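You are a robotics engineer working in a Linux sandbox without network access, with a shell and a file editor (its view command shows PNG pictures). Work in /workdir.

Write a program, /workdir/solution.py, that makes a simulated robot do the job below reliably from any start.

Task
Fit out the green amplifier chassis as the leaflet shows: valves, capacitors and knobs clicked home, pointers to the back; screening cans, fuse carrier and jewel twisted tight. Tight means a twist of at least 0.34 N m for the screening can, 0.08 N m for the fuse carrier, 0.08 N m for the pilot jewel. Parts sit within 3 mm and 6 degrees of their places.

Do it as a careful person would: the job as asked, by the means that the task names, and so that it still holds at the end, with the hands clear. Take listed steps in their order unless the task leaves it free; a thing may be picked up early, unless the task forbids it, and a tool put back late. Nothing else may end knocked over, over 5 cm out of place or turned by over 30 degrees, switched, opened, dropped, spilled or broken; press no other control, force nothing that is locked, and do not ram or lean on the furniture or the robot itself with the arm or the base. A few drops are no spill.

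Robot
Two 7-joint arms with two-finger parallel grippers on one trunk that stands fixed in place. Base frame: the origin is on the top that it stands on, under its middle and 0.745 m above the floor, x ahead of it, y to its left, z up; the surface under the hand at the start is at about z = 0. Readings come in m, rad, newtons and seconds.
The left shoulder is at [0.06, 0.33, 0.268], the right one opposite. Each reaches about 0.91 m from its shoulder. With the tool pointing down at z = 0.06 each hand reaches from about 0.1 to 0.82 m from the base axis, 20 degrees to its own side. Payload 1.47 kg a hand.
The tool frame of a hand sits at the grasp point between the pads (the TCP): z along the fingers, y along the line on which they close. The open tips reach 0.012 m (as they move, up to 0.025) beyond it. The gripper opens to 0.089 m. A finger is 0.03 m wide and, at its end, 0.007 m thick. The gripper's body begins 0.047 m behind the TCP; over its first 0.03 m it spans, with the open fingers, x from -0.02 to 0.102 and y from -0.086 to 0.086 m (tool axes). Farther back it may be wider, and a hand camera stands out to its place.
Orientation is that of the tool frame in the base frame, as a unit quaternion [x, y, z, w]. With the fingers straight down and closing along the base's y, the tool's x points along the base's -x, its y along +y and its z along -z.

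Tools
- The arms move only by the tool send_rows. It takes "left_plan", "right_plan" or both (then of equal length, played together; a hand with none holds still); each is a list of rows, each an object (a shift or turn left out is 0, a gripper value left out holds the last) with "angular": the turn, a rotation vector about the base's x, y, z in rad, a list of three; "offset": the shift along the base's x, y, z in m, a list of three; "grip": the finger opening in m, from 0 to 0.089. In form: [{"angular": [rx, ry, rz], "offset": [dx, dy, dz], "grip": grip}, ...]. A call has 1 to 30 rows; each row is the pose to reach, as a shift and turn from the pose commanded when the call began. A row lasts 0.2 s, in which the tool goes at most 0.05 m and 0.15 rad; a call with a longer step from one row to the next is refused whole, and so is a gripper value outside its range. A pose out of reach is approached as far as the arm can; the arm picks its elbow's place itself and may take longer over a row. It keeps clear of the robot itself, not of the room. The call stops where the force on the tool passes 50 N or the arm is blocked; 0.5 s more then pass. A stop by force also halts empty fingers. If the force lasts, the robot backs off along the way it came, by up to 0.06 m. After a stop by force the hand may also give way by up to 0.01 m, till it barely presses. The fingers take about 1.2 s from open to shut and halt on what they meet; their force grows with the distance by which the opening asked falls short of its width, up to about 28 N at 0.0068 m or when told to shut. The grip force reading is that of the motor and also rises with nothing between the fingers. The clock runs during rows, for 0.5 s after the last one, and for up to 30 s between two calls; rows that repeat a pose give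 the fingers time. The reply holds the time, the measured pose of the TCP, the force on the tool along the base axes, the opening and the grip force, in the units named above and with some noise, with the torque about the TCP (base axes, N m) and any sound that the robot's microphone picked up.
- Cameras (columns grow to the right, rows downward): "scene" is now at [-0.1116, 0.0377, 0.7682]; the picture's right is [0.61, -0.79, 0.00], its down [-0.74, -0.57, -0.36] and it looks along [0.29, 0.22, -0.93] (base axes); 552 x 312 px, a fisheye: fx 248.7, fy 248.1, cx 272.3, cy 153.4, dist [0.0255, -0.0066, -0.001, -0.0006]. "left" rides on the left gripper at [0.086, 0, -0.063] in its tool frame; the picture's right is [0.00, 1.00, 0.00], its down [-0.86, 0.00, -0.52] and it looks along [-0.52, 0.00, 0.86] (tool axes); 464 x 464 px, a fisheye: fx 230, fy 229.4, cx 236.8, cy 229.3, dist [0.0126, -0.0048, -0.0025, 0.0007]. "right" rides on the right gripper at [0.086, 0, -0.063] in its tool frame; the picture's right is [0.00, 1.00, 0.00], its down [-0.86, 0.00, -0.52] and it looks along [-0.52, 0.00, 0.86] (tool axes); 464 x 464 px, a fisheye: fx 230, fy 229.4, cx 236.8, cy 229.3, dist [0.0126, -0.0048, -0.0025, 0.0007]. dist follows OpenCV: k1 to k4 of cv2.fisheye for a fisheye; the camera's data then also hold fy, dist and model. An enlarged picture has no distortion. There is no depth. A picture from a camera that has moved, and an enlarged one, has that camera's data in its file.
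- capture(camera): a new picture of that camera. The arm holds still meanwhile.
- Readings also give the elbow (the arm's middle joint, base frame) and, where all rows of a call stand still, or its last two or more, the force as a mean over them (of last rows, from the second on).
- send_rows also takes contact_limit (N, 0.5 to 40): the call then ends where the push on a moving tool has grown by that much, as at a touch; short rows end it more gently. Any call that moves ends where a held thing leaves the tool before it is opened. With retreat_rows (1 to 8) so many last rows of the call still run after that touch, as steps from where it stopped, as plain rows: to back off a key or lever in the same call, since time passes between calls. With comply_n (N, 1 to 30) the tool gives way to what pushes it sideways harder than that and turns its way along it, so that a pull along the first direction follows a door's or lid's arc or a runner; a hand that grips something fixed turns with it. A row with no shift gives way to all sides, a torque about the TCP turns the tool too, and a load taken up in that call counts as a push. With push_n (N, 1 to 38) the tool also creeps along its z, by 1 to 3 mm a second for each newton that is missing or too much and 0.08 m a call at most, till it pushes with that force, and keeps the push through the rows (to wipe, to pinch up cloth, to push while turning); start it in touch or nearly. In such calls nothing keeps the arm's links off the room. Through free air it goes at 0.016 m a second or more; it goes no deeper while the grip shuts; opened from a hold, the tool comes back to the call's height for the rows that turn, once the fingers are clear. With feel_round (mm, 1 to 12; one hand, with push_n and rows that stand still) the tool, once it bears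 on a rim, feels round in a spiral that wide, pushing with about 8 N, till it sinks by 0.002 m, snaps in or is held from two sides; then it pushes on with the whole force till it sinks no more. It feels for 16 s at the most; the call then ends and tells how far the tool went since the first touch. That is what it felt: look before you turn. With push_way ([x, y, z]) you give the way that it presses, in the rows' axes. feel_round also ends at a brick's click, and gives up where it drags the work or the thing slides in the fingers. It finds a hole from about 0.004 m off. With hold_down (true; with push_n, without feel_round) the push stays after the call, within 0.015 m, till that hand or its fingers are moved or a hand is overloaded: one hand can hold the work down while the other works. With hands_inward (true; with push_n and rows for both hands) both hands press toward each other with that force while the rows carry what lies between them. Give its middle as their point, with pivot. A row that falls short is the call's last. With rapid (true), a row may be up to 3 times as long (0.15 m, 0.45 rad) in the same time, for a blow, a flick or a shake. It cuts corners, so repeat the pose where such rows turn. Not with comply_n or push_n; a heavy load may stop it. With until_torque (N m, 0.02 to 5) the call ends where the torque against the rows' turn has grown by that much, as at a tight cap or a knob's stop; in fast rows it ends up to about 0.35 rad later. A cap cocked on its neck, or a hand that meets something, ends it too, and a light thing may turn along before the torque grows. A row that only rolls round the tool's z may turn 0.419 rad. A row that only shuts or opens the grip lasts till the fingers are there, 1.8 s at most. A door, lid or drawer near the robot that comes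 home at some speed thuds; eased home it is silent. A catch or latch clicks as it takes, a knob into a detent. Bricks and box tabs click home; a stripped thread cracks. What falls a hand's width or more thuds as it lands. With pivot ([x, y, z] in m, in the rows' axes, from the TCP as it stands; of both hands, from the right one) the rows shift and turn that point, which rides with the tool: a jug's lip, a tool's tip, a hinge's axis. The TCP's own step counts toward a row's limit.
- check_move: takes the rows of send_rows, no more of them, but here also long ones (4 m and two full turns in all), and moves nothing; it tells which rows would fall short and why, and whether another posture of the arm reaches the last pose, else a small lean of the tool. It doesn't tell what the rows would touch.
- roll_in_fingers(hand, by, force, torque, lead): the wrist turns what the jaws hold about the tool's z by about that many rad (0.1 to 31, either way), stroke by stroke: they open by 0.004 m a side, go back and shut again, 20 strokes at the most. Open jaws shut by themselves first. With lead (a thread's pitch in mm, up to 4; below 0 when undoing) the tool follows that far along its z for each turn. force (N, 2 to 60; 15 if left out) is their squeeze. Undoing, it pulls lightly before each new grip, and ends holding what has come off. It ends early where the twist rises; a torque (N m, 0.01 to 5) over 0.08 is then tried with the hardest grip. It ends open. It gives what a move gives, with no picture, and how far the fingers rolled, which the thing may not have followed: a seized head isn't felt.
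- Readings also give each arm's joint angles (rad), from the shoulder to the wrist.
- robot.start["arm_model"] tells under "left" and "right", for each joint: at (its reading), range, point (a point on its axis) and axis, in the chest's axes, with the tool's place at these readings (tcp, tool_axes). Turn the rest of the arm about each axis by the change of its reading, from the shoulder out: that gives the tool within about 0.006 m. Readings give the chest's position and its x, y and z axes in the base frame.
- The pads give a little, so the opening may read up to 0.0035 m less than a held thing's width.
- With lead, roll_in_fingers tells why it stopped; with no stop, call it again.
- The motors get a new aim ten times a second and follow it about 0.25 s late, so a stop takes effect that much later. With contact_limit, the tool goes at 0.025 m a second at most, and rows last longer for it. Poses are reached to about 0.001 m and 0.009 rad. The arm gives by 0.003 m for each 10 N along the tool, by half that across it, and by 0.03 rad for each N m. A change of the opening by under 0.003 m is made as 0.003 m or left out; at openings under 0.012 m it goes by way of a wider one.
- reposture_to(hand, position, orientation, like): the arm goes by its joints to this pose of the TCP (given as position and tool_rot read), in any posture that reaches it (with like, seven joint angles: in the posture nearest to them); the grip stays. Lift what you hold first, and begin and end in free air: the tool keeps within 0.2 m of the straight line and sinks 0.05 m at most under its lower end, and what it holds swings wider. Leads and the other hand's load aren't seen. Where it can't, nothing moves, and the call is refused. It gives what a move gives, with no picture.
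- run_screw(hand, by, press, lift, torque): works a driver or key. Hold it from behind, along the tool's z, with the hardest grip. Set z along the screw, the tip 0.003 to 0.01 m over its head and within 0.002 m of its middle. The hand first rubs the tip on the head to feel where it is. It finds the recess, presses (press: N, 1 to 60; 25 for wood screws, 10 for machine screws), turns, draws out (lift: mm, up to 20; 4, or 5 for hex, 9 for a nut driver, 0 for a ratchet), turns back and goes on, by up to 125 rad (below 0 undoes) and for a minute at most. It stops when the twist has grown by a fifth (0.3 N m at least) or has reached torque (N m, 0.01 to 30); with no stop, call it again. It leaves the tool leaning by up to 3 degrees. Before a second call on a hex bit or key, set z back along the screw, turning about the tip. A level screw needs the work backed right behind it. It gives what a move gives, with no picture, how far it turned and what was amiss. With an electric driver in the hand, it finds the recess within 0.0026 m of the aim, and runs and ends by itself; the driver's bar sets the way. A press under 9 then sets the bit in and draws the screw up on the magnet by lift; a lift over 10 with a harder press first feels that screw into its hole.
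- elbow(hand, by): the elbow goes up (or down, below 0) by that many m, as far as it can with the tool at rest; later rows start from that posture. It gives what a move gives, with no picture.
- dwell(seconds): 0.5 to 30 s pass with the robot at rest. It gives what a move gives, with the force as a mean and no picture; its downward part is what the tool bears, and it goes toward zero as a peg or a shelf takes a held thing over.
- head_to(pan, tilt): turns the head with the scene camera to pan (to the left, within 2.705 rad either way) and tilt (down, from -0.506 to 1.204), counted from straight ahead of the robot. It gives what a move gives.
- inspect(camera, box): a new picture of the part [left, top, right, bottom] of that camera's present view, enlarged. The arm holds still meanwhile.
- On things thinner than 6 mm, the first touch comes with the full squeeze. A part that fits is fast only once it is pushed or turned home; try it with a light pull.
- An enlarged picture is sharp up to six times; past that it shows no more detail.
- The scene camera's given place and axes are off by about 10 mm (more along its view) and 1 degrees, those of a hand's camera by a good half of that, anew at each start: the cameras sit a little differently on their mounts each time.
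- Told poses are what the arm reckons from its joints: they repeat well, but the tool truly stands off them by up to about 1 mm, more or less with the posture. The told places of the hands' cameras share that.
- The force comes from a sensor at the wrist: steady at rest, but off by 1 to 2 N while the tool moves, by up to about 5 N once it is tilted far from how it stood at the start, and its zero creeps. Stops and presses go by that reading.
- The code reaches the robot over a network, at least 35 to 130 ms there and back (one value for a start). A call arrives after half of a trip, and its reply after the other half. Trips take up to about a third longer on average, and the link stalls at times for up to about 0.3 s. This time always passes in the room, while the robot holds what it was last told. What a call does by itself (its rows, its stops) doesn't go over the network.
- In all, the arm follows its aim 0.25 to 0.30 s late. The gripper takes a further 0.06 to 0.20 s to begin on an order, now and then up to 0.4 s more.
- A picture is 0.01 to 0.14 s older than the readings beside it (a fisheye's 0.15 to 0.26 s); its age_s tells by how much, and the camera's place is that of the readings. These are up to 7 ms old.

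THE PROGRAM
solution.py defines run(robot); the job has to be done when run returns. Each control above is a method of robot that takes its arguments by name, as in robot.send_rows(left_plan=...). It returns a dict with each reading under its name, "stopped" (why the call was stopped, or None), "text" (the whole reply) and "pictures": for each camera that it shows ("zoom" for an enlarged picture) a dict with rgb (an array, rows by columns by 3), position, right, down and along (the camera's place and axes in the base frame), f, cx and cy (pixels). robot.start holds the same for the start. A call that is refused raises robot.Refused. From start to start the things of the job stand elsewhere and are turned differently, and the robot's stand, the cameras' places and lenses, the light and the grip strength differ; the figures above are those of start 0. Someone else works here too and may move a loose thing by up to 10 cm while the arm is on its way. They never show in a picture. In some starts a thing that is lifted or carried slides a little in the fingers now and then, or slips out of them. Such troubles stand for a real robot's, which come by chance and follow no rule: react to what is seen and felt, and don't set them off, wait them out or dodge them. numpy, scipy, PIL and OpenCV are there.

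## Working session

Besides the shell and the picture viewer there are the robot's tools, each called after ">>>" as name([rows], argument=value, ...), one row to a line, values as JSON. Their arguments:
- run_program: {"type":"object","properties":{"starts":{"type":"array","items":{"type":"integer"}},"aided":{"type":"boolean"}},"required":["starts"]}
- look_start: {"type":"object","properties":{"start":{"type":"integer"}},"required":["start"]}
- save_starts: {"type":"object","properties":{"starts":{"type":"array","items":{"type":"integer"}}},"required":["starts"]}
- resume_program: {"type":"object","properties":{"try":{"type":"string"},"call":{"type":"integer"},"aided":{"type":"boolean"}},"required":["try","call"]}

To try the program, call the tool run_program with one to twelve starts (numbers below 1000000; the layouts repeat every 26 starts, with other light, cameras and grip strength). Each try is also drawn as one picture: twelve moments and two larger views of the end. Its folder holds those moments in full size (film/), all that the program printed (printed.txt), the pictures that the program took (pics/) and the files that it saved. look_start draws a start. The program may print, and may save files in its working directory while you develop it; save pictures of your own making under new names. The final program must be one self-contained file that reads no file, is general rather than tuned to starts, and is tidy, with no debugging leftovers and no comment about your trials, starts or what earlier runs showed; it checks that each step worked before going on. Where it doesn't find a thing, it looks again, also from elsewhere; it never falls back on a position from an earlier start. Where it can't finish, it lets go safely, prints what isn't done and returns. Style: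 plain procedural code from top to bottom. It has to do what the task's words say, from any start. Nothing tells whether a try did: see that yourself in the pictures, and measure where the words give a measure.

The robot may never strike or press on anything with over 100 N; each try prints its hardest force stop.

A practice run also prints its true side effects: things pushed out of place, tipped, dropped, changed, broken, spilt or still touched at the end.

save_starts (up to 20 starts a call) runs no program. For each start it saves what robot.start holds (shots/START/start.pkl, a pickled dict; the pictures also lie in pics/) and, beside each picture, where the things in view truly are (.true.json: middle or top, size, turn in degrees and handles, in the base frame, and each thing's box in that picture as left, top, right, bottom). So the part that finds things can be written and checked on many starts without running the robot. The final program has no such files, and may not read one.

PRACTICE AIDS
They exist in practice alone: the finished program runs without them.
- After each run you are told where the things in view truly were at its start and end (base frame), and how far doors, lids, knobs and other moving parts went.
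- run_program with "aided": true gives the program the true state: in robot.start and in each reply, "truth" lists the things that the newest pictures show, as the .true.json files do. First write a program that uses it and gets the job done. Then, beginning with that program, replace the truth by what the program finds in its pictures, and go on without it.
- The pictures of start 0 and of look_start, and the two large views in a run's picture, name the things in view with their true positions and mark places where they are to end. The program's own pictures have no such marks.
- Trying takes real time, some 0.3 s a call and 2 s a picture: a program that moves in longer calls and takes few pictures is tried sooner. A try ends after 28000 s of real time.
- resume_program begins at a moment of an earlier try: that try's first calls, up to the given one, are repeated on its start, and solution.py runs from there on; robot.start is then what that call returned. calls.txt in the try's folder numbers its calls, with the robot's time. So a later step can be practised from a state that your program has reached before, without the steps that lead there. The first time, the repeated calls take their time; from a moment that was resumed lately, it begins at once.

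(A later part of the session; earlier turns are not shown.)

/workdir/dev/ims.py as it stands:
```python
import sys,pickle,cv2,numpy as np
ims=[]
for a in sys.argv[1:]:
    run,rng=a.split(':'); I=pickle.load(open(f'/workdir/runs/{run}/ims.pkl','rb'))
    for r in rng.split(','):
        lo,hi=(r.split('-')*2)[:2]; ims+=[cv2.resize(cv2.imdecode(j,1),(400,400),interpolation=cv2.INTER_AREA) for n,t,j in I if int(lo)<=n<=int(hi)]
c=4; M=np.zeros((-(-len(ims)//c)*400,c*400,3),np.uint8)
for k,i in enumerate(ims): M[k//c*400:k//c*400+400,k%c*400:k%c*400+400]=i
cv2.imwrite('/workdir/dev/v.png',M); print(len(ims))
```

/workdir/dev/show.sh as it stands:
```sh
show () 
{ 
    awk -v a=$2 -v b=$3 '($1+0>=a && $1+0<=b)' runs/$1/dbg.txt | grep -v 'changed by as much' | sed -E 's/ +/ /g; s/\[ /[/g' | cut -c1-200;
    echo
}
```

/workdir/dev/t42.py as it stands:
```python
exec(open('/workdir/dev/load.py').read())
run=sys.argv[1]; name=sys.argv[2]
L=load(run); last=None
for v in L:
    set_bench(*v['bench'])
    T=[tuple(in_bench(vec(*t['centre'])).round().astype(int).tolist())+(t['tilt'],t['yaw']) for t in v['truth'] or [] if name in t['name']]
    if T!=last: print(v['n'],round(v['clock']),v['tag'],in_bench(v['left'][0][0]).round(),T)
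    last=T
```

```bash
cd /workdir; grep -n "STEP" runs/033_start65/dbg.txt | cut -c1-100; python3 dev/t42.py 033_start65 capacitor | cut -c1-200 | head -50
```

```text
37: 206  265.7 STEP knob (128, -62) ref 0 cpu 125
46: 224  298.2 STEP knob (80, -62) ref 0 cpu 128
55: 244  331.3 STEP knob (32, -62) ref 0 cpu 129
67: 274  384.4 STEP knob (-16, -62) ref 12 cpu 131
90: 333  484.0 STEP jewel (-73, -62) ref 13 cpu 139
102: 359  606.6 STEP fuse (-129, -62) ref 13 cpu 141
113: 385  703.4 STEP capacitor (-36, 52) ref 13 cpu 142
123: 408  742.4 STEP capacitor (19, 52) ref 15 cpu 143
170: 781 1054.5 STEP small valve (39, -8) ref 17 cpu 236
179: 801 1116.6 STEP small valve (85, -8) ref 17 cpu 238
188: 822 1150.5 STEP small valve (131, -8) ref 17 cpu 239
197: 843 1183.9 STEP can (39, -8) ref 17 cpu 240
213: 884 1252.3 STEP can (85, -8) ref 19 cpu 242
229: 925 1318.2 STEP can (131, -8) ref 24 cpu 244
245: 963 1380.7 STEP footed valve (-16, -8) ref 24 cpu 245
254: 983 1415.2 STEP footed valve (-71, -8) ref 24 cpu 247
263:1005 1453.2 STEP footed valve (-126, -8) ref 25 cpu 248
101 66 tile [ 351. -203.  308.] [(-245, 118, 29, 90, 141.0), (-389, -16, 29, 90, -173.0)]
400 727 close [-32.  38. 145.] [(-245, 118, 29, 90, 141.0), (-37, 53, 127, 0, 160.0)]
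415 753 close [-228.  124.  119.] [(-245, 118, 29, 90, 141.0), (-35, 51, 98, 0, 161.0)]
424 769 close [ 32.  37. 146.] [(17, 52, 128, 0, -162.0), (-35, 51, 98, 0, 161.0)]
430 778 close [ 36.  32. 132.] [(20, 50, 115, 9, -161.0), (-35, 51, 98, 0, 161.0)]
436 788 close [ 36.  34. 131.] [(20, 51, 115, 10, -161.0), (-35, 51, 98, 0, 161.0)]
442 797 close [ 36.  34. 133.] [(20, 51, 116, 10, -160.0), (-35, 51, 98, 0, 161.0)]
448 807 close [ 30.  37. 133.] [(14, 54, 115, 7, -160.0), (-35, 51, 98, 0, 161.0)]
454 817 close [ 34.  35. 133.] [(18, 52, 115, 8, -159.0), (-35, 51, 98, 0, 161.0)]
489 860 close [-225.   46.  158.] [(-258, 379, 18, 90, -44.0), (-35, 51, 98, 0, 161.0)]
815 1137 close [ 85.  -8. 143.] [(-258, 379, 18, 90, -44.0), (-35, 52, 98, 0, 161.0)]
```

```bash
cd /workdir; . dev/show.sh; show 033_start65 408 610; python3 dev/ims.py 033_start65:410-495
```

```text
 408 742.4 STEP capacitor (19, 52) ref 15 cpu 143
 408 742.4 fit plan [-245. 118. 29.] cost 1.3 lean 45
 415 752.8 before capacitor [-245. 118. 29.] sc 6965 col 1.83 sh 0.96 err [0.2 -1. 0.3] tilt 90/90 shift [-0.2 -0.3 0.2]
 417 758.7 gripped 34.8 of 34.5 [-1.2, 0.7, 3.5] off [0.14 -0.18 1.71]
 424 768.7 in hand capacitor [19. 52. 129.] sc 4425 col 0.86 sh 0.94 err [0. 1. -1.7] tilt 4/0 | moved [0.8 0.1 -0.7] rot [0.1 -3.4 0.2] was sh 0.47 err [-0.8 0.9 -1. ] tilt 0/0
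 426 772.4 press 6 at [19.7 51.9 79.5] [-0.7, -0.4, 4.4] 
 427 774.7 press 6 at [20. 51.8 79.3] [-0.7, -0.2, 4.6] 
 428 777.2 press 14 at [21. 51.2 77.9] [-3.0, 0.4, 12.5] 
 430 778.2 in hand capacitor [22. 48. 116.] sc 3848 col 0.58 sh 0.94 err [-1.3 0.7 -2.8] tilt 3/9 | moved [-0.9 0. -0.3] rot [0.1 1.1 0.1] was sh 0.65 err [-0.4 0.7 -2.5] tilt 2/9
 432 781.8 press 6 at [19.4 53. 79. ] [0.6, 0.1, 4.3] 
 433 784.1 press 6 at [19.5 53. 78.9] [-0.1, 0.8, 6.3] 
 434 786.4 press 14 at [20.8 52.5 78.5] [-1.9, 1.4, 12.9] 
 436 787.5 in hand capacitor [23. 49. 114.] sc 3836 col 0.56 sh 0.95 err [-2.7 0.9 -2.4] tilt 3/10 | moved [-1.5 0.1 -0.2] rot [0.2 2.6 0.2] was sh 0.58 err [-1.3 0.8 -2.2] tilt 1/10
 438 791.0 press 6 at [20. 51.6 78.6] [0.4, -0.1, 3.9] 
 439 793.3 press 6 at [20.3 51.5 78.4] [0.7, 0.3, 4.4] 
 440 795.7 press 14 at [20.8 51.1 77.6] [-0.8, 0.7, 11.5] 
 442 796.7 in hand capacitor [23. 49. 116.] sc 4182 col 0.78 sh 0.93 err [-2.6 0.9 -2.9] tilt 2/10 | moved [0.3 0. -0.1] rot [0.1 1.4 0.1] was sh 0.83 err [-2.9 0.9 -2.8] tilt 1/10
 444 800.4 press 6 at [16. 54.3 79.2] [0.1, 0.8, 4.5] 
 445 802.7 press 6 at [16. 54.3 79.2] [0.7, 0.7, 4.3] 
 446 805.0 press 14 at [15.5 55. 78.9] [-1.5, -0.1, 12.9] 
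 448 806.6 in hand capacitor [17. 51. 115.] sc 3631 col 0.45 sh 0.94 err [-2.8 0.7 -3.2] tilt 1/7 | moved [-0.4 -0. -0.2] rot [-0.1 -1.9 -0. ] was sh 0.90 err [-2.4 0.7 -2.9] tilt 1/7
 450 811.0 press 6 at [20.1 54.1 78.8] [0.5, 1.4, 4.2] 
 451 813.3 press 6 at [20.1 54. 78.7] [-0.1, 1.6, 6.1] 
 452 815.5 press 14 at [20.3 53.1 78.2] [-0.7, 0.8, 11.3] 
 454 816.6 in hand capacitor [21. 50. 116.] sc 4187 col 0.77 sh 0.93 err [-1.7 0.6 -3.5] tilt 1/8 | moved [0.6 -0. -0.2] rot [-0.1 0.1 -0.1] was sh 0.94 err [-2.3 0.6 -3.3] tilt 1/8
 456 820.3 press 6 at [17. 51.6 79.2] [0.7, 0.3, 4.0] 
 457 822.5 press 6 at [17.2 51.7 79.2] [-0.1, 0.3, 6.2] 
 458 824.8 press 14 at [17. 52.6 78.8] [0.9, 0.6, 10.5] 
 460 826.6 INSERT FAILED
 467 838.4 put down [0.44 -0.38 4.91] [0.2, 0.6, -0.5]
 486 855.4 CHASSIS 4 22 (array([-0.23, -0.01, -0.05]), np.float64(0.07588489922320253))
 489 859.8 examine 0 capacitor [-244. 114. 35.] sc -7633 col -3.00 sh 0.51 err [192.1 103.5 -62.7] tilt 89/0 vote 0.0
 492 863.8 examine 1 capacitor [-245. 115. 35.] sc -14859 col -2.96 sh 0.43 err [192.8 104.2 -63.1] tilt 91/0 vote 0.5
 492 863.8 not there: capacitor [-244. 119. 35.]
 591 904.3 survey 68 tiles; leaflet True
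 595 936.0 examine 0 capacitor [-258. 379. 17.] sc 8064 col 2.32 sh 0.95 err [0.7 0. -0.8] tilt 90/90 vote 0.0
 598 940.2 examine 1 capacitor [-259. 379. 17.] sc 13187 col 1.96 sh 0.89 err [0.8 0.2 -0.7] tilt 90/90 vote 0.0
 601 944.4 examine 2 capacitor [-258. 379. 17.] sc 17693 col 1.63 sh 0.87 err [0.6 0.2 -0.8] tilt 90/90 vote 0.0
 601 944.4 NO PLAN 1 1
 601 944.4 NO PLAN 1 0

9
```

View /workdir/dev/v.png

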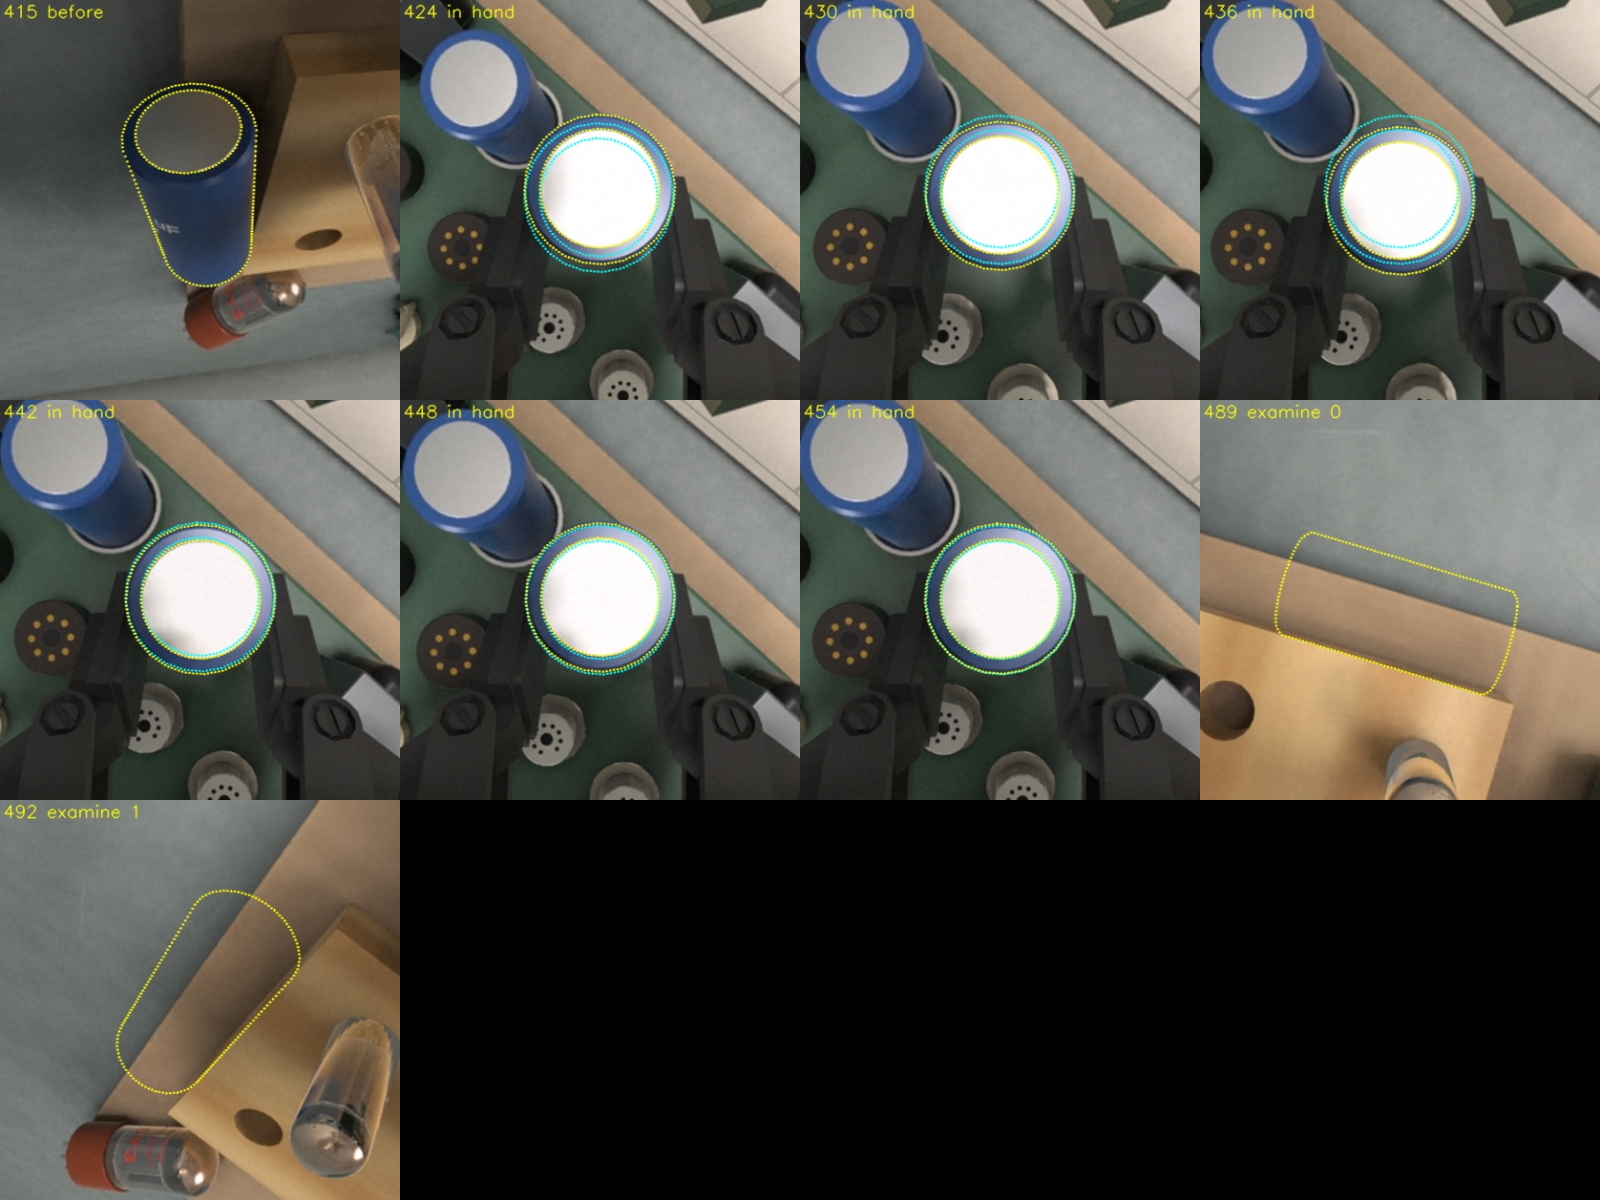

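```bash
cd /workdir; cat dev/inh.py | cut -c1-250; cat dev/src/i_plan.py
```

```text
exec(open('/workdir/dev/load.py').read())
import os
if not os.path.exists('/workdir/dev/inhand.pkl'):
    out=[]
    for run in sorted(glob.glob('/workdir/runs/02[346]_*')):
        L=pickle.load(open(run+'/log.pkl','rb')); last=-99
        for v in L:
            if v['tag']=='close' and v.get('held') and v['truth']:
                v['first']=v['n']-last>8; last=v['n']; v['run']=run[-11:]; out.append(v)
    pickle.dump(out,open('/workdir/dev/inhand.pkl','wb'))
L=pickle.load(open('/workdir/dev/inhand.pkl','rb'))
def cases(kinds):
    for v in L:
        if v['held']['kind'] not in kinds: continue
        v['rgb']=cv2.imdecode(v['png'],1); restore(v); part=carried('left')
        T=[t for t in v['truth'] if KIND.get(t['name'])==part['kind']]
        if not T: continue
        t=min(T,key=lambda t:np.linalg.norm(middle_of(part)-t['centre']))
        if np.linalg.norm(middle_of(part)-t['centre'])>0.02: continue
        half=0.065 if height_of(part['kind'])>0.05 else 0.045
        yield v,t,study(v,middle_of(part),half,half/210)
def err(held,t):
    p,R=pose_of('left'); part=in_base(held,p,R); e=(middle_of(part)+(part['axes'][:,0]*0.0023 if part['kind']=='knob' else 0)-t['centre'])/MM
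    side=R[:,1]; fwd=unit(np.cross(side,UP)); fwd*=np.sign(fwd@R[:,2]+1e-3*fwd@R[:,0])
    return vec(e@fwd,e@side,e[2],np.degrees(np.arcsin(part['axes'][:,2]@fwd)))
if __name__=='__main__':
    for v,t,view in cases(sys.argv[1].split(',')):
        close_view=lambda *a:view
        a,b=poses_in_hand('left'); was=HELD['left']; seen=b if a is was else a
        print(v['run'],v['n'],'F' if v['first'] else ' ','lean %2.0f'%np.degrees(np.arccos(-pose_of('left')[1][2,2])),'was',err(was,t).round(1),'seen',err(seen,t).round(1),'tilt',t['tilt'],'MOVED' if a is seen else '')
# ---------------------------------------------------------------- planning

ZONES = {                                   # mm: the stretch of a part's axis that the pads may hold
    'knob': (7, 21), 'jewel': (0, 14), 'fuse': (18, 31), 'capacitor': (2, 69), 'small valve': (10, 48),
    'can': (0, 69), 'footed valve': (42, 78),
}
SEATED = {                                  # bench mm: the height of a fitted part's underside
    'knob': 65, 'jewel': 65, 'fuse': 64, 'capacitor': 63, 'small valve': 70, 'can': 64, 'footed valve': 64,
}
HEADINGS = np.arange(16) * np.pi / 8
LET_GO = 0.009                              # how much wider than a part the fingers open to release it


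def wary_balls(gap):
    """The gripper with a margin: a slight one at the fingers and a wider one behind them."""
    balls = hand_balls(gap)
    balls[:, 3] += np.where(balls[:, 2] > -0.025, 0.0012, 0.005)
    return balls


def in_tool(part, position, axes):
    return {'kind': part['kind'], 'at': (part['at'] - position) @ axes, 'axes': axes.T @ part['axes']}


def in_base(held, position, axes):
    return {'kind': held['kind'], 'at': position + axes @ held['at'], 'axes': axes @ held['axes']}


def tool_for(held, part):
    """The tool pose that puts the held part into this pose."""
    axes = part['axes'] @ held['axes'].T
    return part['at'] - axes @ held['at'], axes


def holds_of(part, rough):
    """The stretches by which the pads can hold the part. Each has a frame, its ends along that frame's z,
    whether the part is wider below it, the spins about z at which the fingers may close, and a cost."""
    kind, at, axes = part['kind'], part['at'], part['axes']
    if abs(axes[2, 2]) > 0.8:
        spins = np.arange(0, 24, 6 if kind == 'knob' else 1) * np.pi / 12
    else:
        rolls = np.arange(-4, 5) * 0.15 if rough > 1 else np.arange(-2, 3) * 0.2
        spins = np.arctan2(axes[2, 1], axes[2, 0]) + np.r_[rolls, rolls + np.pi]
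    holds = [(at, axes, *ZONES[kind], kind == 'footed valve' or (kind == 'knob' and axes[2, 2] > 0.8), spins, 0)]
    if rough and kind == 'footed valve':
        holds.append((at, axes, 14, 40, False, spins, 0.2))
    elif rough > 1 and abs(axes[2, 2]) < 0.5 and kind != 'small valve':
        ends = frame(axes[:, 2], UP)[:, [1, 2, 0]]
        holds += [(middle_of(part) + aside * MM * ends[:, 0], ends, -3, 3, False, (0, np.pi), 0.05 * abs(aside))
                  for aside in ((0, 7, -7) if kind in ('can', 'capacitor') else (0,))]
    return holds


def pad_places(low, high, ledge, lean, least):
    """Where the fingertips may lie, across and along a stretch, for a tool that is this far off a straight
    grip from its top; and what each place costs."""
    along, beyond = (a.reshape(-1, 1) for a in np.meshgrid(np.arange(low - 12, high + 12, 2),
                                                           (-9, -7, -5, -3, -1.5, 0, 1.5, 3, 6, 9)))
    line, sin, cos = np.arange(-20, 110), np.sin(lean), np.cos(lean)
    across = beyond * np.sign(round(sin, 3))
    depth = np.minimum(15 - np.abs(across * cos - (line - along) * sin),
                       19 - np.abs(across * sin + (line - along) * cos - 19))
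    grasp = (depth / 3).clip(0, 1) * ((line >= low) & (line <= high))
    length = grasp.sum(1) + 1e-6
    cost = 8 / length + 0.008 * np.abs(grasp @ line / length - (low + 2 * high) / 3) + 0.01 * np.abs(beyond[:, 0] - 6 * abs(sin))
    good = (length >= least) & ~(ledge & ((depth > 0) & (line < low)).any(1))
    return across[good, 0] * MM, along[good, 0] * MM, cost[good]


def grips_of(part, leans, rough, skew=0):
    """The ways to take a part that leave the gripper room, one for each direction of the tool, with the
    places that the tool may take. With a skew the closing fingers turn the part by that angle."""
    aligned, grips = placed(part['kind'], middle_of(part), about_z(skew) @ part['axes']), []
    for at, own, low, high, ledge, spins, more in holds_of(aligned, rough):
        corners = (corners_of(aligned) - at) @ own
        corners = corners[(corners[:, 2] >= low * MM) | (not ledge)]
        for lean in leans:
            across, along, costs = pad_places(low, high, ledge, lean, 2.5 if rough > 1 else 6)
            for spin in spins:
                spun, reach = own @ about_z(spin), corners @ about_z(spin)[:, 1]
                axes, width = spun @ about_y(np.pi - lean), np.ptp(reach)
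                if axes[2, 2] < -0.4 and len(costs):
                    tips = np.c_[across, np.full(len(along), reach.min() + width / 2), along]
                    grips.append({'part': aligned, 'axes': axes, 'width': width, 'skew': abs(skew), 'costs': costs,
                                  'positions': at + tips @ spun.T - fingertip(width) * axes[:, 2],
                                  'cost': more + 2 * max(0, axes[2, 2] + 0.72) + 1.2 * abs(axes[2, 1]) + 2 * abs(skew)})
    return grips


def clear_places(grip, part, solids):
    """The places of a grip at which the fingers have room, open and shut: cost, position and opening."""
    shut, options = room_for(grip['positions'], grip['axes'], wary_balls(grip['width']), solids), {}
    free = np.flatnonzero(shut > 0)
    for wider, more in ((0.006, 0.6), (0.016, 0)) if len(free) else ():
        gap = min(0.089, grip['width'] + wider + 0.04 * grip['skew'])
        room = room_for(grip['positions'][free], grip['axes'], wary_balls(gap), solids + part_solids(part))
        for k, least in zip(free, np.minimum(shut[free], room)):
            if least > 0:
                options[k] = (grip['costs'][k] + more - 80 * min(least, 0.003), grip['positions'][k], gap)
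    return sorted(options.values(), key=lambda option: option[0])


def way_in(hand, position, axes, balls, solids, backs, carried=np.zeros((0, 4))):
    """The posture from which the tool can slide to a pose, the step back to there, and the cost; or None."""
    if any(apart((position, axes), pose) < 0.018 for pose in BARRED):
        return None
    joints, cost = best_posture(hand, position, axes, balls[:2], solids, 0.008, joints_of(hand))
    for back in backs if joints is not None else ():
        start = follow(hand, joints, position + back, axes)
        if (start is not None and arm_room(hand, start[None], np.vstack([balls, carried]), solids)[0] > 0.006
                and room_for(position + np.linspace(0, 1, 12)[:, None] * back, axes, balls, solids).min() > 0):
            return {'position': position, 'axes': axes, 'joints': start, 'back': back, 'cost': 0.3 * cost}
    return None


def way_to_put(hand, held, width, goals, solids):
    """The best way to bring the held part down into one of the goal poses, or None."""
    if not goals:
        return None
    positions, axes = (np.array(values) for values in zip(*[tool_for(held, goal) for goal in goals]))
    balls = np.vstack([wary_balls(width), wary_balls(min(0.089, width + LET_GO))])
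    room = room_for(positions, axes, balls, solids)
    costs, ways = vec(*[goal['cost'] for goal in goals]) - 80 * room.clip(None, 0.01), []
    for k in [k for k in np.argsort(costs) if room[k] > 0][:60]:
        if len(ways) >= 4 and costs[k] > min(way['cost'] for way in ways):
            break
        way = way_in(hand, positions[k], axes[k], balls, solids, np.outer((0.03, 0.05, 0.08, 0.11), UP), part_balls(held))
        if way:
            ways.append(dict(way, goal=goals[k], cost=way['cost'] + costs[k]))
    return min(ways, key=lambda way: way['cost'], default=None)


def seats(held, place):
    """The poses that the held part may have in its place. A knob must be held by the flats of its bar."""
    kind, yaws = held['kind'], np.arange(24) * np.pi / 12
    if kind == 'knob':
        yaws = [BENCH['yaw'] + np.pi / 2] if abs(held['axes'][1, 1]) > 0.99 else []
    return [{'kind': kind, 'at': on_bench(*place[:2], SEATED[kind]), 'axes': about_z(yaw), 'cost': 0} for yaw in yaws]


def ease_of_taking(hand, spot, solids):
    """For each heading of a part's top, the cost of a grip from that side when the part lies at the spot."""
    return [best_posture(hand, spot + 0.05 * UP, axes, hand_balls(0.04), solids, 0.008)[1]
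            for axes in about_z(HEADINGS) @ about_y(np.pi + 0.75)]


def free_spots(hand, part):
    """A few roomy, level spots within easy reach where the part can be put down, each with its costs."""
    spots = grid(on_bench(0, -70, 0), BENCH['axes'], (0.46, 0.2), 0.02).reshape(-1, 3)
    spots[:, 2] = [floor_under(spot) for spot in spots]
    x, y, _ = in_bench(spots).T
    x0, x1, y0, y1 = BOXES['board'][:4]
    to_edge = np.abs(np.max([x0 - x, x - x1, y0 - y, y - y1], 0)) * MM
    solids = obstacles(hand, [part, 'board'])
    room = np.min([distance(spots + 0.012 * UP, solid) for solid in solids], 0)
    away = np.linalg.norm(spots - part['at'], axis=1)
    cost = (4 * np.abs(np.linalg.norm((spots - SHOULDER[hand])[:, :2], axis=1) - 0.42) - 15 * room.clip(None, 0.11)
            + 0.7 * away + 0.5 * part.get('moves', 0) * (away < 0.1) + 0.2 * RANDOM.random(len(spots)))
    cost[(room < 0.05) | (to_edge < (0.03 if height_of(part['kind']) < 0.04 else 0.05))] = np.inf
    found = []
    while len(found) < 5 and np.isfinite(cost.min()):
        found.append((spots[cost.argmin()], cost.min()))
        cost[np.linalg.norm(spots - found[-1][0], axis=1) < 0.11] = np.inf
    return [(spot, cost - found[0][1], ease_of_taking(hand, spot, solids)) for spot, cost in found]


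def rests(held, width, spots, may_lie=True):
    """Poses in which the held part may be let go so that it is easier to fit: standing, if it can stand,
    or lying so that it can be taken from its top."""
    kind, goals, balls = held['kind'], [], np.vstack([wary_balls(width), wary_balls(min(0.089, width + LET_GO))])
    lean, pitches = np.arctan2(-held['axes'][0, 2], -held['axes'][2, 2]), {}
    if abs(held['axes'][1, 2]) < 0.7 and kind in ('knob', 'jewel', 'capacitor', 'can'):
        tilts = (0, 0.15, 0.3, 0.45, 0.56) if kind == 'knob' else (0,)
        pitches = {np.sign(lean) * tilt - lean: 2.5 * tilt ** 2 for tilt in tilts}
    if may_lie:
        pitches.update({np.sign(lean) * np.pi / 2 - lean: 2} if abs(held['axes'][1, 2]) < 0.7 else {0: 2, 0.4: 2, -0.4: 2})
    for pitch, cost in pitches.items():
        tool = about_y(np.pi + pitch)
        level = in_base(held, np.zeros(3), tool)
        lowest = corners_of(level)[:, 2].min()
        drop = max(0, lowest - (balls[:, :3] @ tool[2] - balls[:, 3]).min() + 0.0002)
        if tool[2, 2] > -0.45 or drop > (0.007 if kind == 'knob' or cost else 0):
            continue
        for axes in about_z(HEADINGS) @ level['axes']:
            heading = np.cos(HEADINGS - np.arctan2(axes[1, 2], axes[0, 2])).argmax()
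            for spot, more, ease in spots:
                later = 0.4 * min(ease[heading], 5) if axes[2, 2] < 0.7 else 0
                goals.append(dict(placed(kind, spot + (middle_of(level)[2] - lowest + drop) * UP, axes),
                                  cost=cost + more + later + 150 * drop + 2 * max(0, tool[2, 2] + 0.72)))
    return goals


def plan(hand, part, grips, goals_for):
    """The best of the grips from which the part can be brought into one of its goal poses, or None."""
    solids, puts, plans = obstacles(hand, [part]), {}, []
    telling = [0, 2] if part['kind'] == 'knob' else [2]
    for grip in sorted(grips, key=lambda grip: grip['cost'] + grip['costs'].min()):
        axes, middling = grip['axes'], grip['positions'][grip['costs'].argmin()]
        if len(plans) >= 8:
            break
        if not len(postures(hand, middling + 0.02 * unit(SHOULDER[hand] - middling), axes)):
            continue
        along, misses = -0.07 * axes[:, 2], 0
        backs = [0.07 * unit(UP + unit(along)), along, 0.07 * UP, along * (1, 1, 0.4), 0.045 * UP, along * (0.7, 0.7, 0.3)]
        for cost, position, gap in clear_places(grip, part, solids):
            held = in_tool(grip['part'], position, axes)
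            key = (*np.round(middle_of(held) / 0.003), *np.round(held['axes'][:, telling] * 20).ravel())
            if key in puts and puts[key] is None:
                continue
            pick = way_in(hand, position, axes, wary_balls(gap), solids + part_solids(part), backs)
            if pick:
                puts[key] = way_to_put(hand, held, grip['width'], goals_for(held, grip['width']), solids)
                if puts[key]:
                    plans.append(dict(pick, held=held, width=grip['width'], gap=gap, put=puts[key],
                                      cost=grip['cost'] + cost + pick['cost'] + puts[key]['cost']))
                    break
            misses += not pick
            if misses >= 4:
                break
    return min(plans, key=lambda found: found['cost'], default=None)


def plan_fit(hand, part, place):
    """A grip from which the part can go straight into its place, the straighter the better."""
    most = 22.5 if part['kind'] == 'knob' else 60
    grips = grips_of(part, np.radians(np.arange(-most, most + 1, 7.5)), 0)
    for grip in grips:
        grip['cost'] += 0.8 * np.arccos(min(1, -grip['axes'][:, 2] @ part['axes'][:, 2]))
    return plan(hand, part, grips, lambda held, width: seats(held, place))


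def plan_rest(hand, part):
    """A grip from which the part can be put down better. A short part is stood up if that can be done,
    and awkward grips are tried last."""
    spots, near, all_round = free_spots(hand, part), np.arange(-67.5, 68, 7.5), np.arange(-172.5, 181, 7.5)
    stages = [(all_round, 1, [0], False), (all_round, 2, [0], False)][:1 + part.get('moves', 0)]
    stages *= part['kind'] in ('knob', 'jewel')
    stages += [(near, 1, [0], True), (all_round, 1, [0], True), (all_round, 2, [0], True),
               (all_round[1::2], 2, (0.3, -0.3, 0.55, -0.55), True)]
    for leans, rough, skews, may_lie in stages:
        grips = [grip for skew in skews for grip in grips_of(part, np.radians(leans), rough, skew)]
        found = plan(hand, part, grips, lambda held, width: rests(held, width, spots, may_lie))
        if found:
            return found
    return None


def way_to_push(hand, part, push, solids):
    """The best way to set the shut fingers down behind a part so that they can push it this far, or None."""
    foot, balls, ways = vec(*middle_of(part)[:2], corners_of(part)[:, 2].min() + 0.008), wary_balls(0), []
    for tilt in ((0, 0, 0), (0.2, 0, 0), (-0.2, 0, 0), (0, 0.2, 0), (0, -0.2, 0)):
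        for axes in frame(-UP, push) @ turn(tilt) @ about_z(np.arange(4) * np.pi / 2):
            starts = foot - fingertip(0) * axes[:, 2] - np.arange(0.01, 0.08, 0.002)[:, None] * unit(push)
            start = starts[np.argmax(room_for(starts, axes, balls, part_solids(part)) > 0.002)]
            room = room_for(start + np.linspace(0, 1, 12)[:, None] * push, axes, balls, solids).min()
            if room > 0 and way_in(hand, start + push, axes, balls, solids, [0.07 * UP]):
                way = way_in(hand, start, axes, balls, solids + part_solids(part), [0.07 * UP])
                if way:
                    ways.append(dict(way, push=push, cost=way['cost'] + np.linalg.norm(tilt) - 100 * min(room, 0.005)))
    return min(ways, key=lambda way: way['cost'], default=None)


def plan_push(hand, part):
    """A short push, along its length or across, that brings a part to where it can be gripped; or None."""
    at, solids, balls = part['at'], obstacles(hand, [part]), part_balls(part)
    heading = np.arctan2(part['axes'][1, 2], part['axes'][0, 2]) if abs(part['axes'][2, 2]) < 0.9 else BENCH['yaw']
    for length in (0.05, 0.1, 0.15):
        for push in length * about_z(heading + vec(0, 2, 1, 3) * np.pi / 2)[:, :, 0]:
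            room = room_for(np.linspace(0, 1, 12)[:, None] * push, np.eye(3), balls, solids)
            level = floor_under(middle_of(part) + push) == floor_under(middle_of(part))
            way = level and room.min() > min(0, room[0]) - 0.003 and way_to_push(hand, part, push, solids)
            if way:
                part['at'] = at + push
                helps, part['at'] = plan_rest(hand, part), at
                if helps:
                    return way
    return None
```

```bash
cd /workdir; python3 dev/odd.py 033 | grep -v '^tw' | grep -v 'stroke turned' | cut -c1-170 | head -150
```

```text
== 033_start37
229  credit 0.75
289 knob [411 91 10] cost 1.3 -> [240 90 22] [-0 -0 1]
357 fuse SWING left dq 1.17 err 1.00 [0.1 -0 0.3]
366 fuse SWING left dq 1.33 err 1.05 [1.1 0.1 0.6]
464 smal INSERT FAILED
488 smal CHASSIS 4 24 (array([0.02, 0 , 0.03]), np.float64(0.05677487478144756))
603 can SWING left dq 1.69 err 0.68 [0.1 0.2 0.7]
== 033_start52
150  SWING left dq 1.11 err 0.63 [0.3 0.7 0.3]
245  credit 0.57
284 knob [344 152 7] cost 2.3 -> [460 130 16] [-0 -0.5 0.8]
325 knob [259 -188 9] cost 2.8 -> [240 50 23] [-0.9 0.4 0 ]
348 knob [240 49 21] cost 1.6 -> [460 130 15] [0 -0.5 0.8]
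354 gripped 25.5 of 29.3 [1.6, 1.4, 7.4] off [0.6 -0.69 2.46]
429 x:fuse [270 -56 24]
580 smal HEARD send_rows heard: pop
690 can credit 0.65
== 033_start53
114  credit 0.67
152 x:knob [-103 -170 10] x:knob [-230 -17 37] x:knob [-227 -65 37] x:fuse [-308 -173 11]
227 gripped 0.0 of 12.8 [0.1, -0.1, 0.1] off [-0.43 -0.03 0.16]
228 knob pick failed [-0.43 0.07 0.16] [0.0, -0.2, 0.1]
235 x:knob [322 68 22]
276 knob SWING left dq 1.43 err 0.03 [2.9 -4 3.3] stopped (left hand): the held thing left the tool; the commanded pose
276 knob travel failed 0 2 [0.12 -0.4 0.2 2.73 0.1 0.8 2.57] [0.14 -0.4 0.17 2.74 0.09 0.8 2.59]
277 knob SLIPPED at [81 -57 130]
277 knob INSERT FAILED
293 knob CHASSIS 4 22 (array([0.15, 0.36, 0.03]), np.float64(0.044213158288423676))
352 knob [432 16 9] cost 2.0 -> [460 10 17] [-0.5 -0.2 0.8]
== 033_start59
293 knob [359 -36 22] cost -0.0 -> [260 70 25] [-0.3 0 1 ]
652 can INSERT FAILED
673 can CHASSIS 4 12 (array([0.26, -0 , -0.04]), np.float64(0.00901892829233883))
726 can INSERT FAILED
747 can CHASSIS 4 11 (array([0.16, 0.26, -0.02]), np.float64(-0.002148421823232396))
759 can SWING left dq 1.15 err 0.51 [-0.4 -0.2 0.2]
763 can travel failed 0 7 [2.2 0.04 0.55 2.06 -1.05 2.35 -1.69] [2.66 0.47 -0.69 1.82 -0.34 1.38 -2.02]
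771 can travel failed 0 no way [2.82 0.55 -0.9 1.83 -0.22 1.35 -2.1 ] [1.48 0.38 -0.1 1.92 0.28 1.36 -0.06]
771 can travel failed 1 no way [2.82 0.55 -0.9 1.83 -0.22 1.35 -2.1 ] [1.48 0.38 -0.1 1.92 0.28 1.36 -0.06]
771 can travel failed 2 no way [2.82 0.55 -0.9 1.83 -0.22 1.35 -2.1 ] [1.48 0.38 -0.1 1.92 0.28 1.36 -0.06]
771 can travel failed 0 no way [2.82 0.55 -0.9 1.83 -0.22 1.35 -2.1 ] [0.42 0.43 1.79 2.78 2.2 -0.79 1.1 ]
771 can travel failed 1 no way [2.82 0.55 -0.9 1.83 -0.22 1.35 -2.1 ] [0.42 0.43 1.79 2.78 2.2 -0.79 1.1 ]
771 can travel failed 2 no way [2.82 0.55 -0.9 1.83 -0.22 1.35 -2.1 ] [0.42 0.43 1.79 2.78 2.2 -0.79 1.1 ]
771 can travel failed 0 no way [2.82 0.55 -0.9 1.83 -0.22 1.35 -2.1 ] [-0.03 -0.57 1.28 2.77 -2.28 -0.76 -1.43]
771 can travel failed 1 no way [2.82 0.55 -0.9 1.83 -0.22 1.35 -2.1 ] [-0.03 -0.57 1.28 2.77 -2.28 -0.76 -1.43]
771 can travel failed 2 no way [2.82 0.55 -0.9 1.83 -0.22 1.35 -2.1 ] [-0.03 -0.57 1.28 2.77 -2.28 -0.76 -1.43]
771 can travel failed 0 no way [2.82 0.55 -0.9 1.83 -0.22 1.35 -2.1 ] [1.36 0.26 0.15 2.07 0.06 1.19 0.23]
771 can travel failed 1 no way [2.82 0.55 -0.9 1.83 -0.22 1.35 -2.1 ] [1.36 0.26 0.15 2.07 0.06 1.19 0.23]
771 can travel failed 2 no way [2.82 0.55 -0.9 1.83 -0.22 1.35 -2.1 ] [1.36 0.26 0.15 2.07 0.06 1.19 0.23]
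771 can travel failed 0 no way [2.82 0.55 -0.9 1.83 -0.22 1.35 -2.1 ] [0.94 -0.03 0.09 2.71 -2.72 -0.58 -1.26]
771 can travel failed 1 no way [2.82 0.55 -0.9 1.83 -0.22 1.35 -2.1 ] [0.94 -0.03 0.09 2.71 -2.72 -0.58 -1.26]
771 can travel failed 2 no way [2.82 0.55 -0.9 1.83 -0.22 1.35 -2.1 ] [0.94 -0.03 0.09 2.71 -2.72 -0.58 -1.26]
772 can travel failed 0 no way [2.82 0.55 -0.9 1.83 -0.22 1.35 -2.1 ] [1.41 0.28 -0.12 2.08 0.44 1.23 -0.29]
775 can SWING left dq 1.19 err 0.76 [0.8 0.2 0.6]
835 can travel failed 0 no way [0.56 -0.35 -0.16 2.48 -0.06 1.01 -1.9 ] [0.42 0.43 1.79 2.78 2.2 -0.79 1.1 ]
835 can travel failed 1 no way [0.56 -0.35 -0.16 2.48 -0.06 1.01 -1.9 ] [0.42 0.43 1.79 2.78 2.2 -0.79 1.1 ]
== 033_start60
250 knob SWING left dq 1.63 err 0.05 [5.1 -3.8 5.4] stopped (left hand): the held thing left the tool; the commanded po
250 knob travel failed 0 2 [0.12 -0.39 0.22 2.72 0.08 0.81 2.57] [0.14 -0.4 0.17 2.74 0.09 0.8 2.59]
251 knob SLIPPED at [79 -56 132]
251 knob INSERT FAILED
267 knob CHASSIS 4 24 (array([0.09, -0.35, 0.22]), np.float64(0.02896929549568178))
274 x:knob [79 -56 79]
293 knob SWING left dq 0.42 err 1.41 [-0.4 -0.1 0.4]
306 knob STOP send_rows stopped in row 1 (left hand): the arm was blocked (arm near the robot's body); the commanded po
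306 knob travel failed 0 5 [0.85 0.02 1.24 2.83 2.31 -0.65 -0.08] [-0.91 -0.26 1.3 2.4 0.08 1.17 2.64]
307 knob STOP send_rows stopped in row 2 (left hand): the arm was blocked (arm near the robot's body); the commanded po
307 knob travel failed 1 5 [0.84 0 1.25 2.83 2.28 -0.72 -0.08] [-0.91 -0.26 1.3 2.4 0.08 1.17 2.64]
326 knob [354 -35 22] cost 0.1 -> [440 30 13] [-0.1 0.3 1 ]
400 knob INSERT FAILED
428 knob CHASSIS 4 21 (array([0.02, 0.21, 0.59]), np.float64(0.14087735229531984))
441 gripped 0.0 of 12.8 [0.6, 0.4, 0.3] off [-0.2 0.22 -0.24]
442 knob pick failed [-0.2 0.22 -0.34] [0.4, 0.1, 0.5]
450 x:knob [444 33 10]
464 knob [466 -54 10] cost 0.5 -> [460 10 13] [-0.2 -0.2 1 ]
488 knob pick failed [0.12 -0.21 21.56] [0.4, 0.3, 0.5]
496 knob [41 -42 74] cost 1.6 -> [360 50 27] [0.4 0.4 0.8]
507 knob [457 9 10] cost -0.1 -> [460 110 12] [-0.1 0.1 1 ]
526 knob [460 111 10] cost 0.0 -> [460 10 12] [-0.1 0 1 ]
545 knob [41 -42 73] cost 2.2 -> [320 30 28] [0.2 0.5 0.8]
1000 gripped 31.2 of 30.2 [-0.8, 0.4, 5.1] off [-0.49 -0.07 1.82]
== 033_start61
211 STOCK {'knob': 4, 'jewel': 1, 'fuse': 1, 'capacitor': 2, 'small valve': 3, 'can': 3, 'footed valve': 3} unsure ['can'] cpu 127
295 knob [314 164 9] cost 2.2 -> [280 90 29] [0.5 0.2 0.8]
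== 033_start62
293 knob [416 7 10] cost 2.3 -> [440 30 15] [-0.4 -0.4 0.8]
301 gripped 24.3 of 29.4 [-0.2, 0.6, 2.6] off [-0.34 -0.12 1.34]
302 knob pick failed [-0.34 -0.22 0.04] [-0.1, 0.3, -0.1]
309 knob [417 5 9] cost 2.3 -> [460 90 16] [-0.4 -0.4 0.8]
315 gripped 24.9 of 28.5 [-0.3, 1.1, 2.4] off [-0.02 -0.25 -0.17]
453 capa pick failed [0.08 -1.03 3.51] [-0.7, -0.7, 3.9]
== 033_start63
260 gripped 0.0 of 12.8 [-0.1, 0.3, -0.1] off [0.36 -0.44 -0.04]
261 knob pick failed [0.36 -0.34 -0.04] [0.0, 0.2, -0.2]
268 x:knob [269 -54 23]
321 knob [411 91 10] cost 1.0 -> [240 70 23] [-0 0 1]
430 capa SLIPPED at [-349 33 114]
436 x:capacitor [-365 29 29]
== 033_start64
== 033_start65
262 knob STOP send_rows stopped in row 2 (left hand): the arm was blocked (arm near the robot's body); the commanded po
262 knob travel failed 0 4 [-1.48 -0.09 1.97 2.86 1.89 -1.25 0.38] [0.2 -0.38 -0.07 2.77 0.09 0.66 -0.71]
274 knob [266 152 8] cost 2.2 -> [440 30 11] [0.9 0.4 0 ]
294 knob [436 32 9] cost 1.6 -> [460 130 15] [-0.4 -0.4 0.8]
460 capa INSERT FAILED
486 capa CHASSIS 4 22 (array([-0.23, -0.01, -0.05]), np.float64(0.07588489922320253))
492 x:capacitor [-244 119 35]
591 capa survey 68 tiles; leaflet True
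601 capa NO PLAN 1 1
601 capa NO PLAN 1 0
693 capa survey 68 tiles; leaflet True
781 capa survey 63 tiles; leaflet True
781 capa NO PLAN 1 0
781 capa FAILED capacitor
== 033_start66
315 knob [338 -190 7] cost 2.3 -> [-320 -270 15] [0.5 0.2 0.8]
326 gripped 24.7 of 29.6 [0.4, 0.0, 4.6] off [0.15 -0.14 2.16]
327 knob pick failed [-0.05 -0.04 2.26] [0.2, 0.0, 0.0]
336 knob [340 -189 8] cost 2.1 -> [440 -30 16] [-0.5 0 0.8]
337 knob SWING left dq 1.51 err 1.15 [-0.4 0.3 -0.2]
347 knob SWING left dq 1.29 err 1.15 [0.5 0.3 0.3]
== 033_start67
220  SLIPPED at [117 152 105]
233 gripped 0.0 of 29.1 [0.0, -0.7, -0.1] off [-0.12 -0.07 0.48]
234  pick failed [-0.12 -0.07 0.48] [0.1, -0.5, -0.1]
241 x:can [129 171 15]
298 knob [272 172 9] cost 2.5 -> [280 70 23] [-0.4 0.9 0 ]
318 knob [279 67 22] cost 1.7 -> [-200 -270 15] [0.4 -0.4 0.8]
361 knob [417 -3 8] cost 5.1 -> [460 10 15] [-0.5 -0.2 0.8]
369 gripped 33.6 of 28.9 [-0.5, -0.5, 0.1] off [0.16 -0.13 -0.2 ]
370 knob pick failed [-0.04 -0.33 -0.1 ] [-1.9, -0.8, 0.1]
378 knob [416 -5 10] cost 5.2 -> [300 30 23] [1 -0 0]
397 knob [299 31 21] cost 1.4 -> [460 -10 15] [-0.5 -0.2 0.8]
403 gripped 25.2 of 29.3 [-2.0, 2.2, 9.2] off [0.4 0.12 2.68]
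404 knob pick failed [0.4 0.12 2.98] [-0.5, -0.2, 0.6]
411 knob [296 31 21] cost 1.6 -> [440 -10 15] [-0.5 -0.2 0.8]
```

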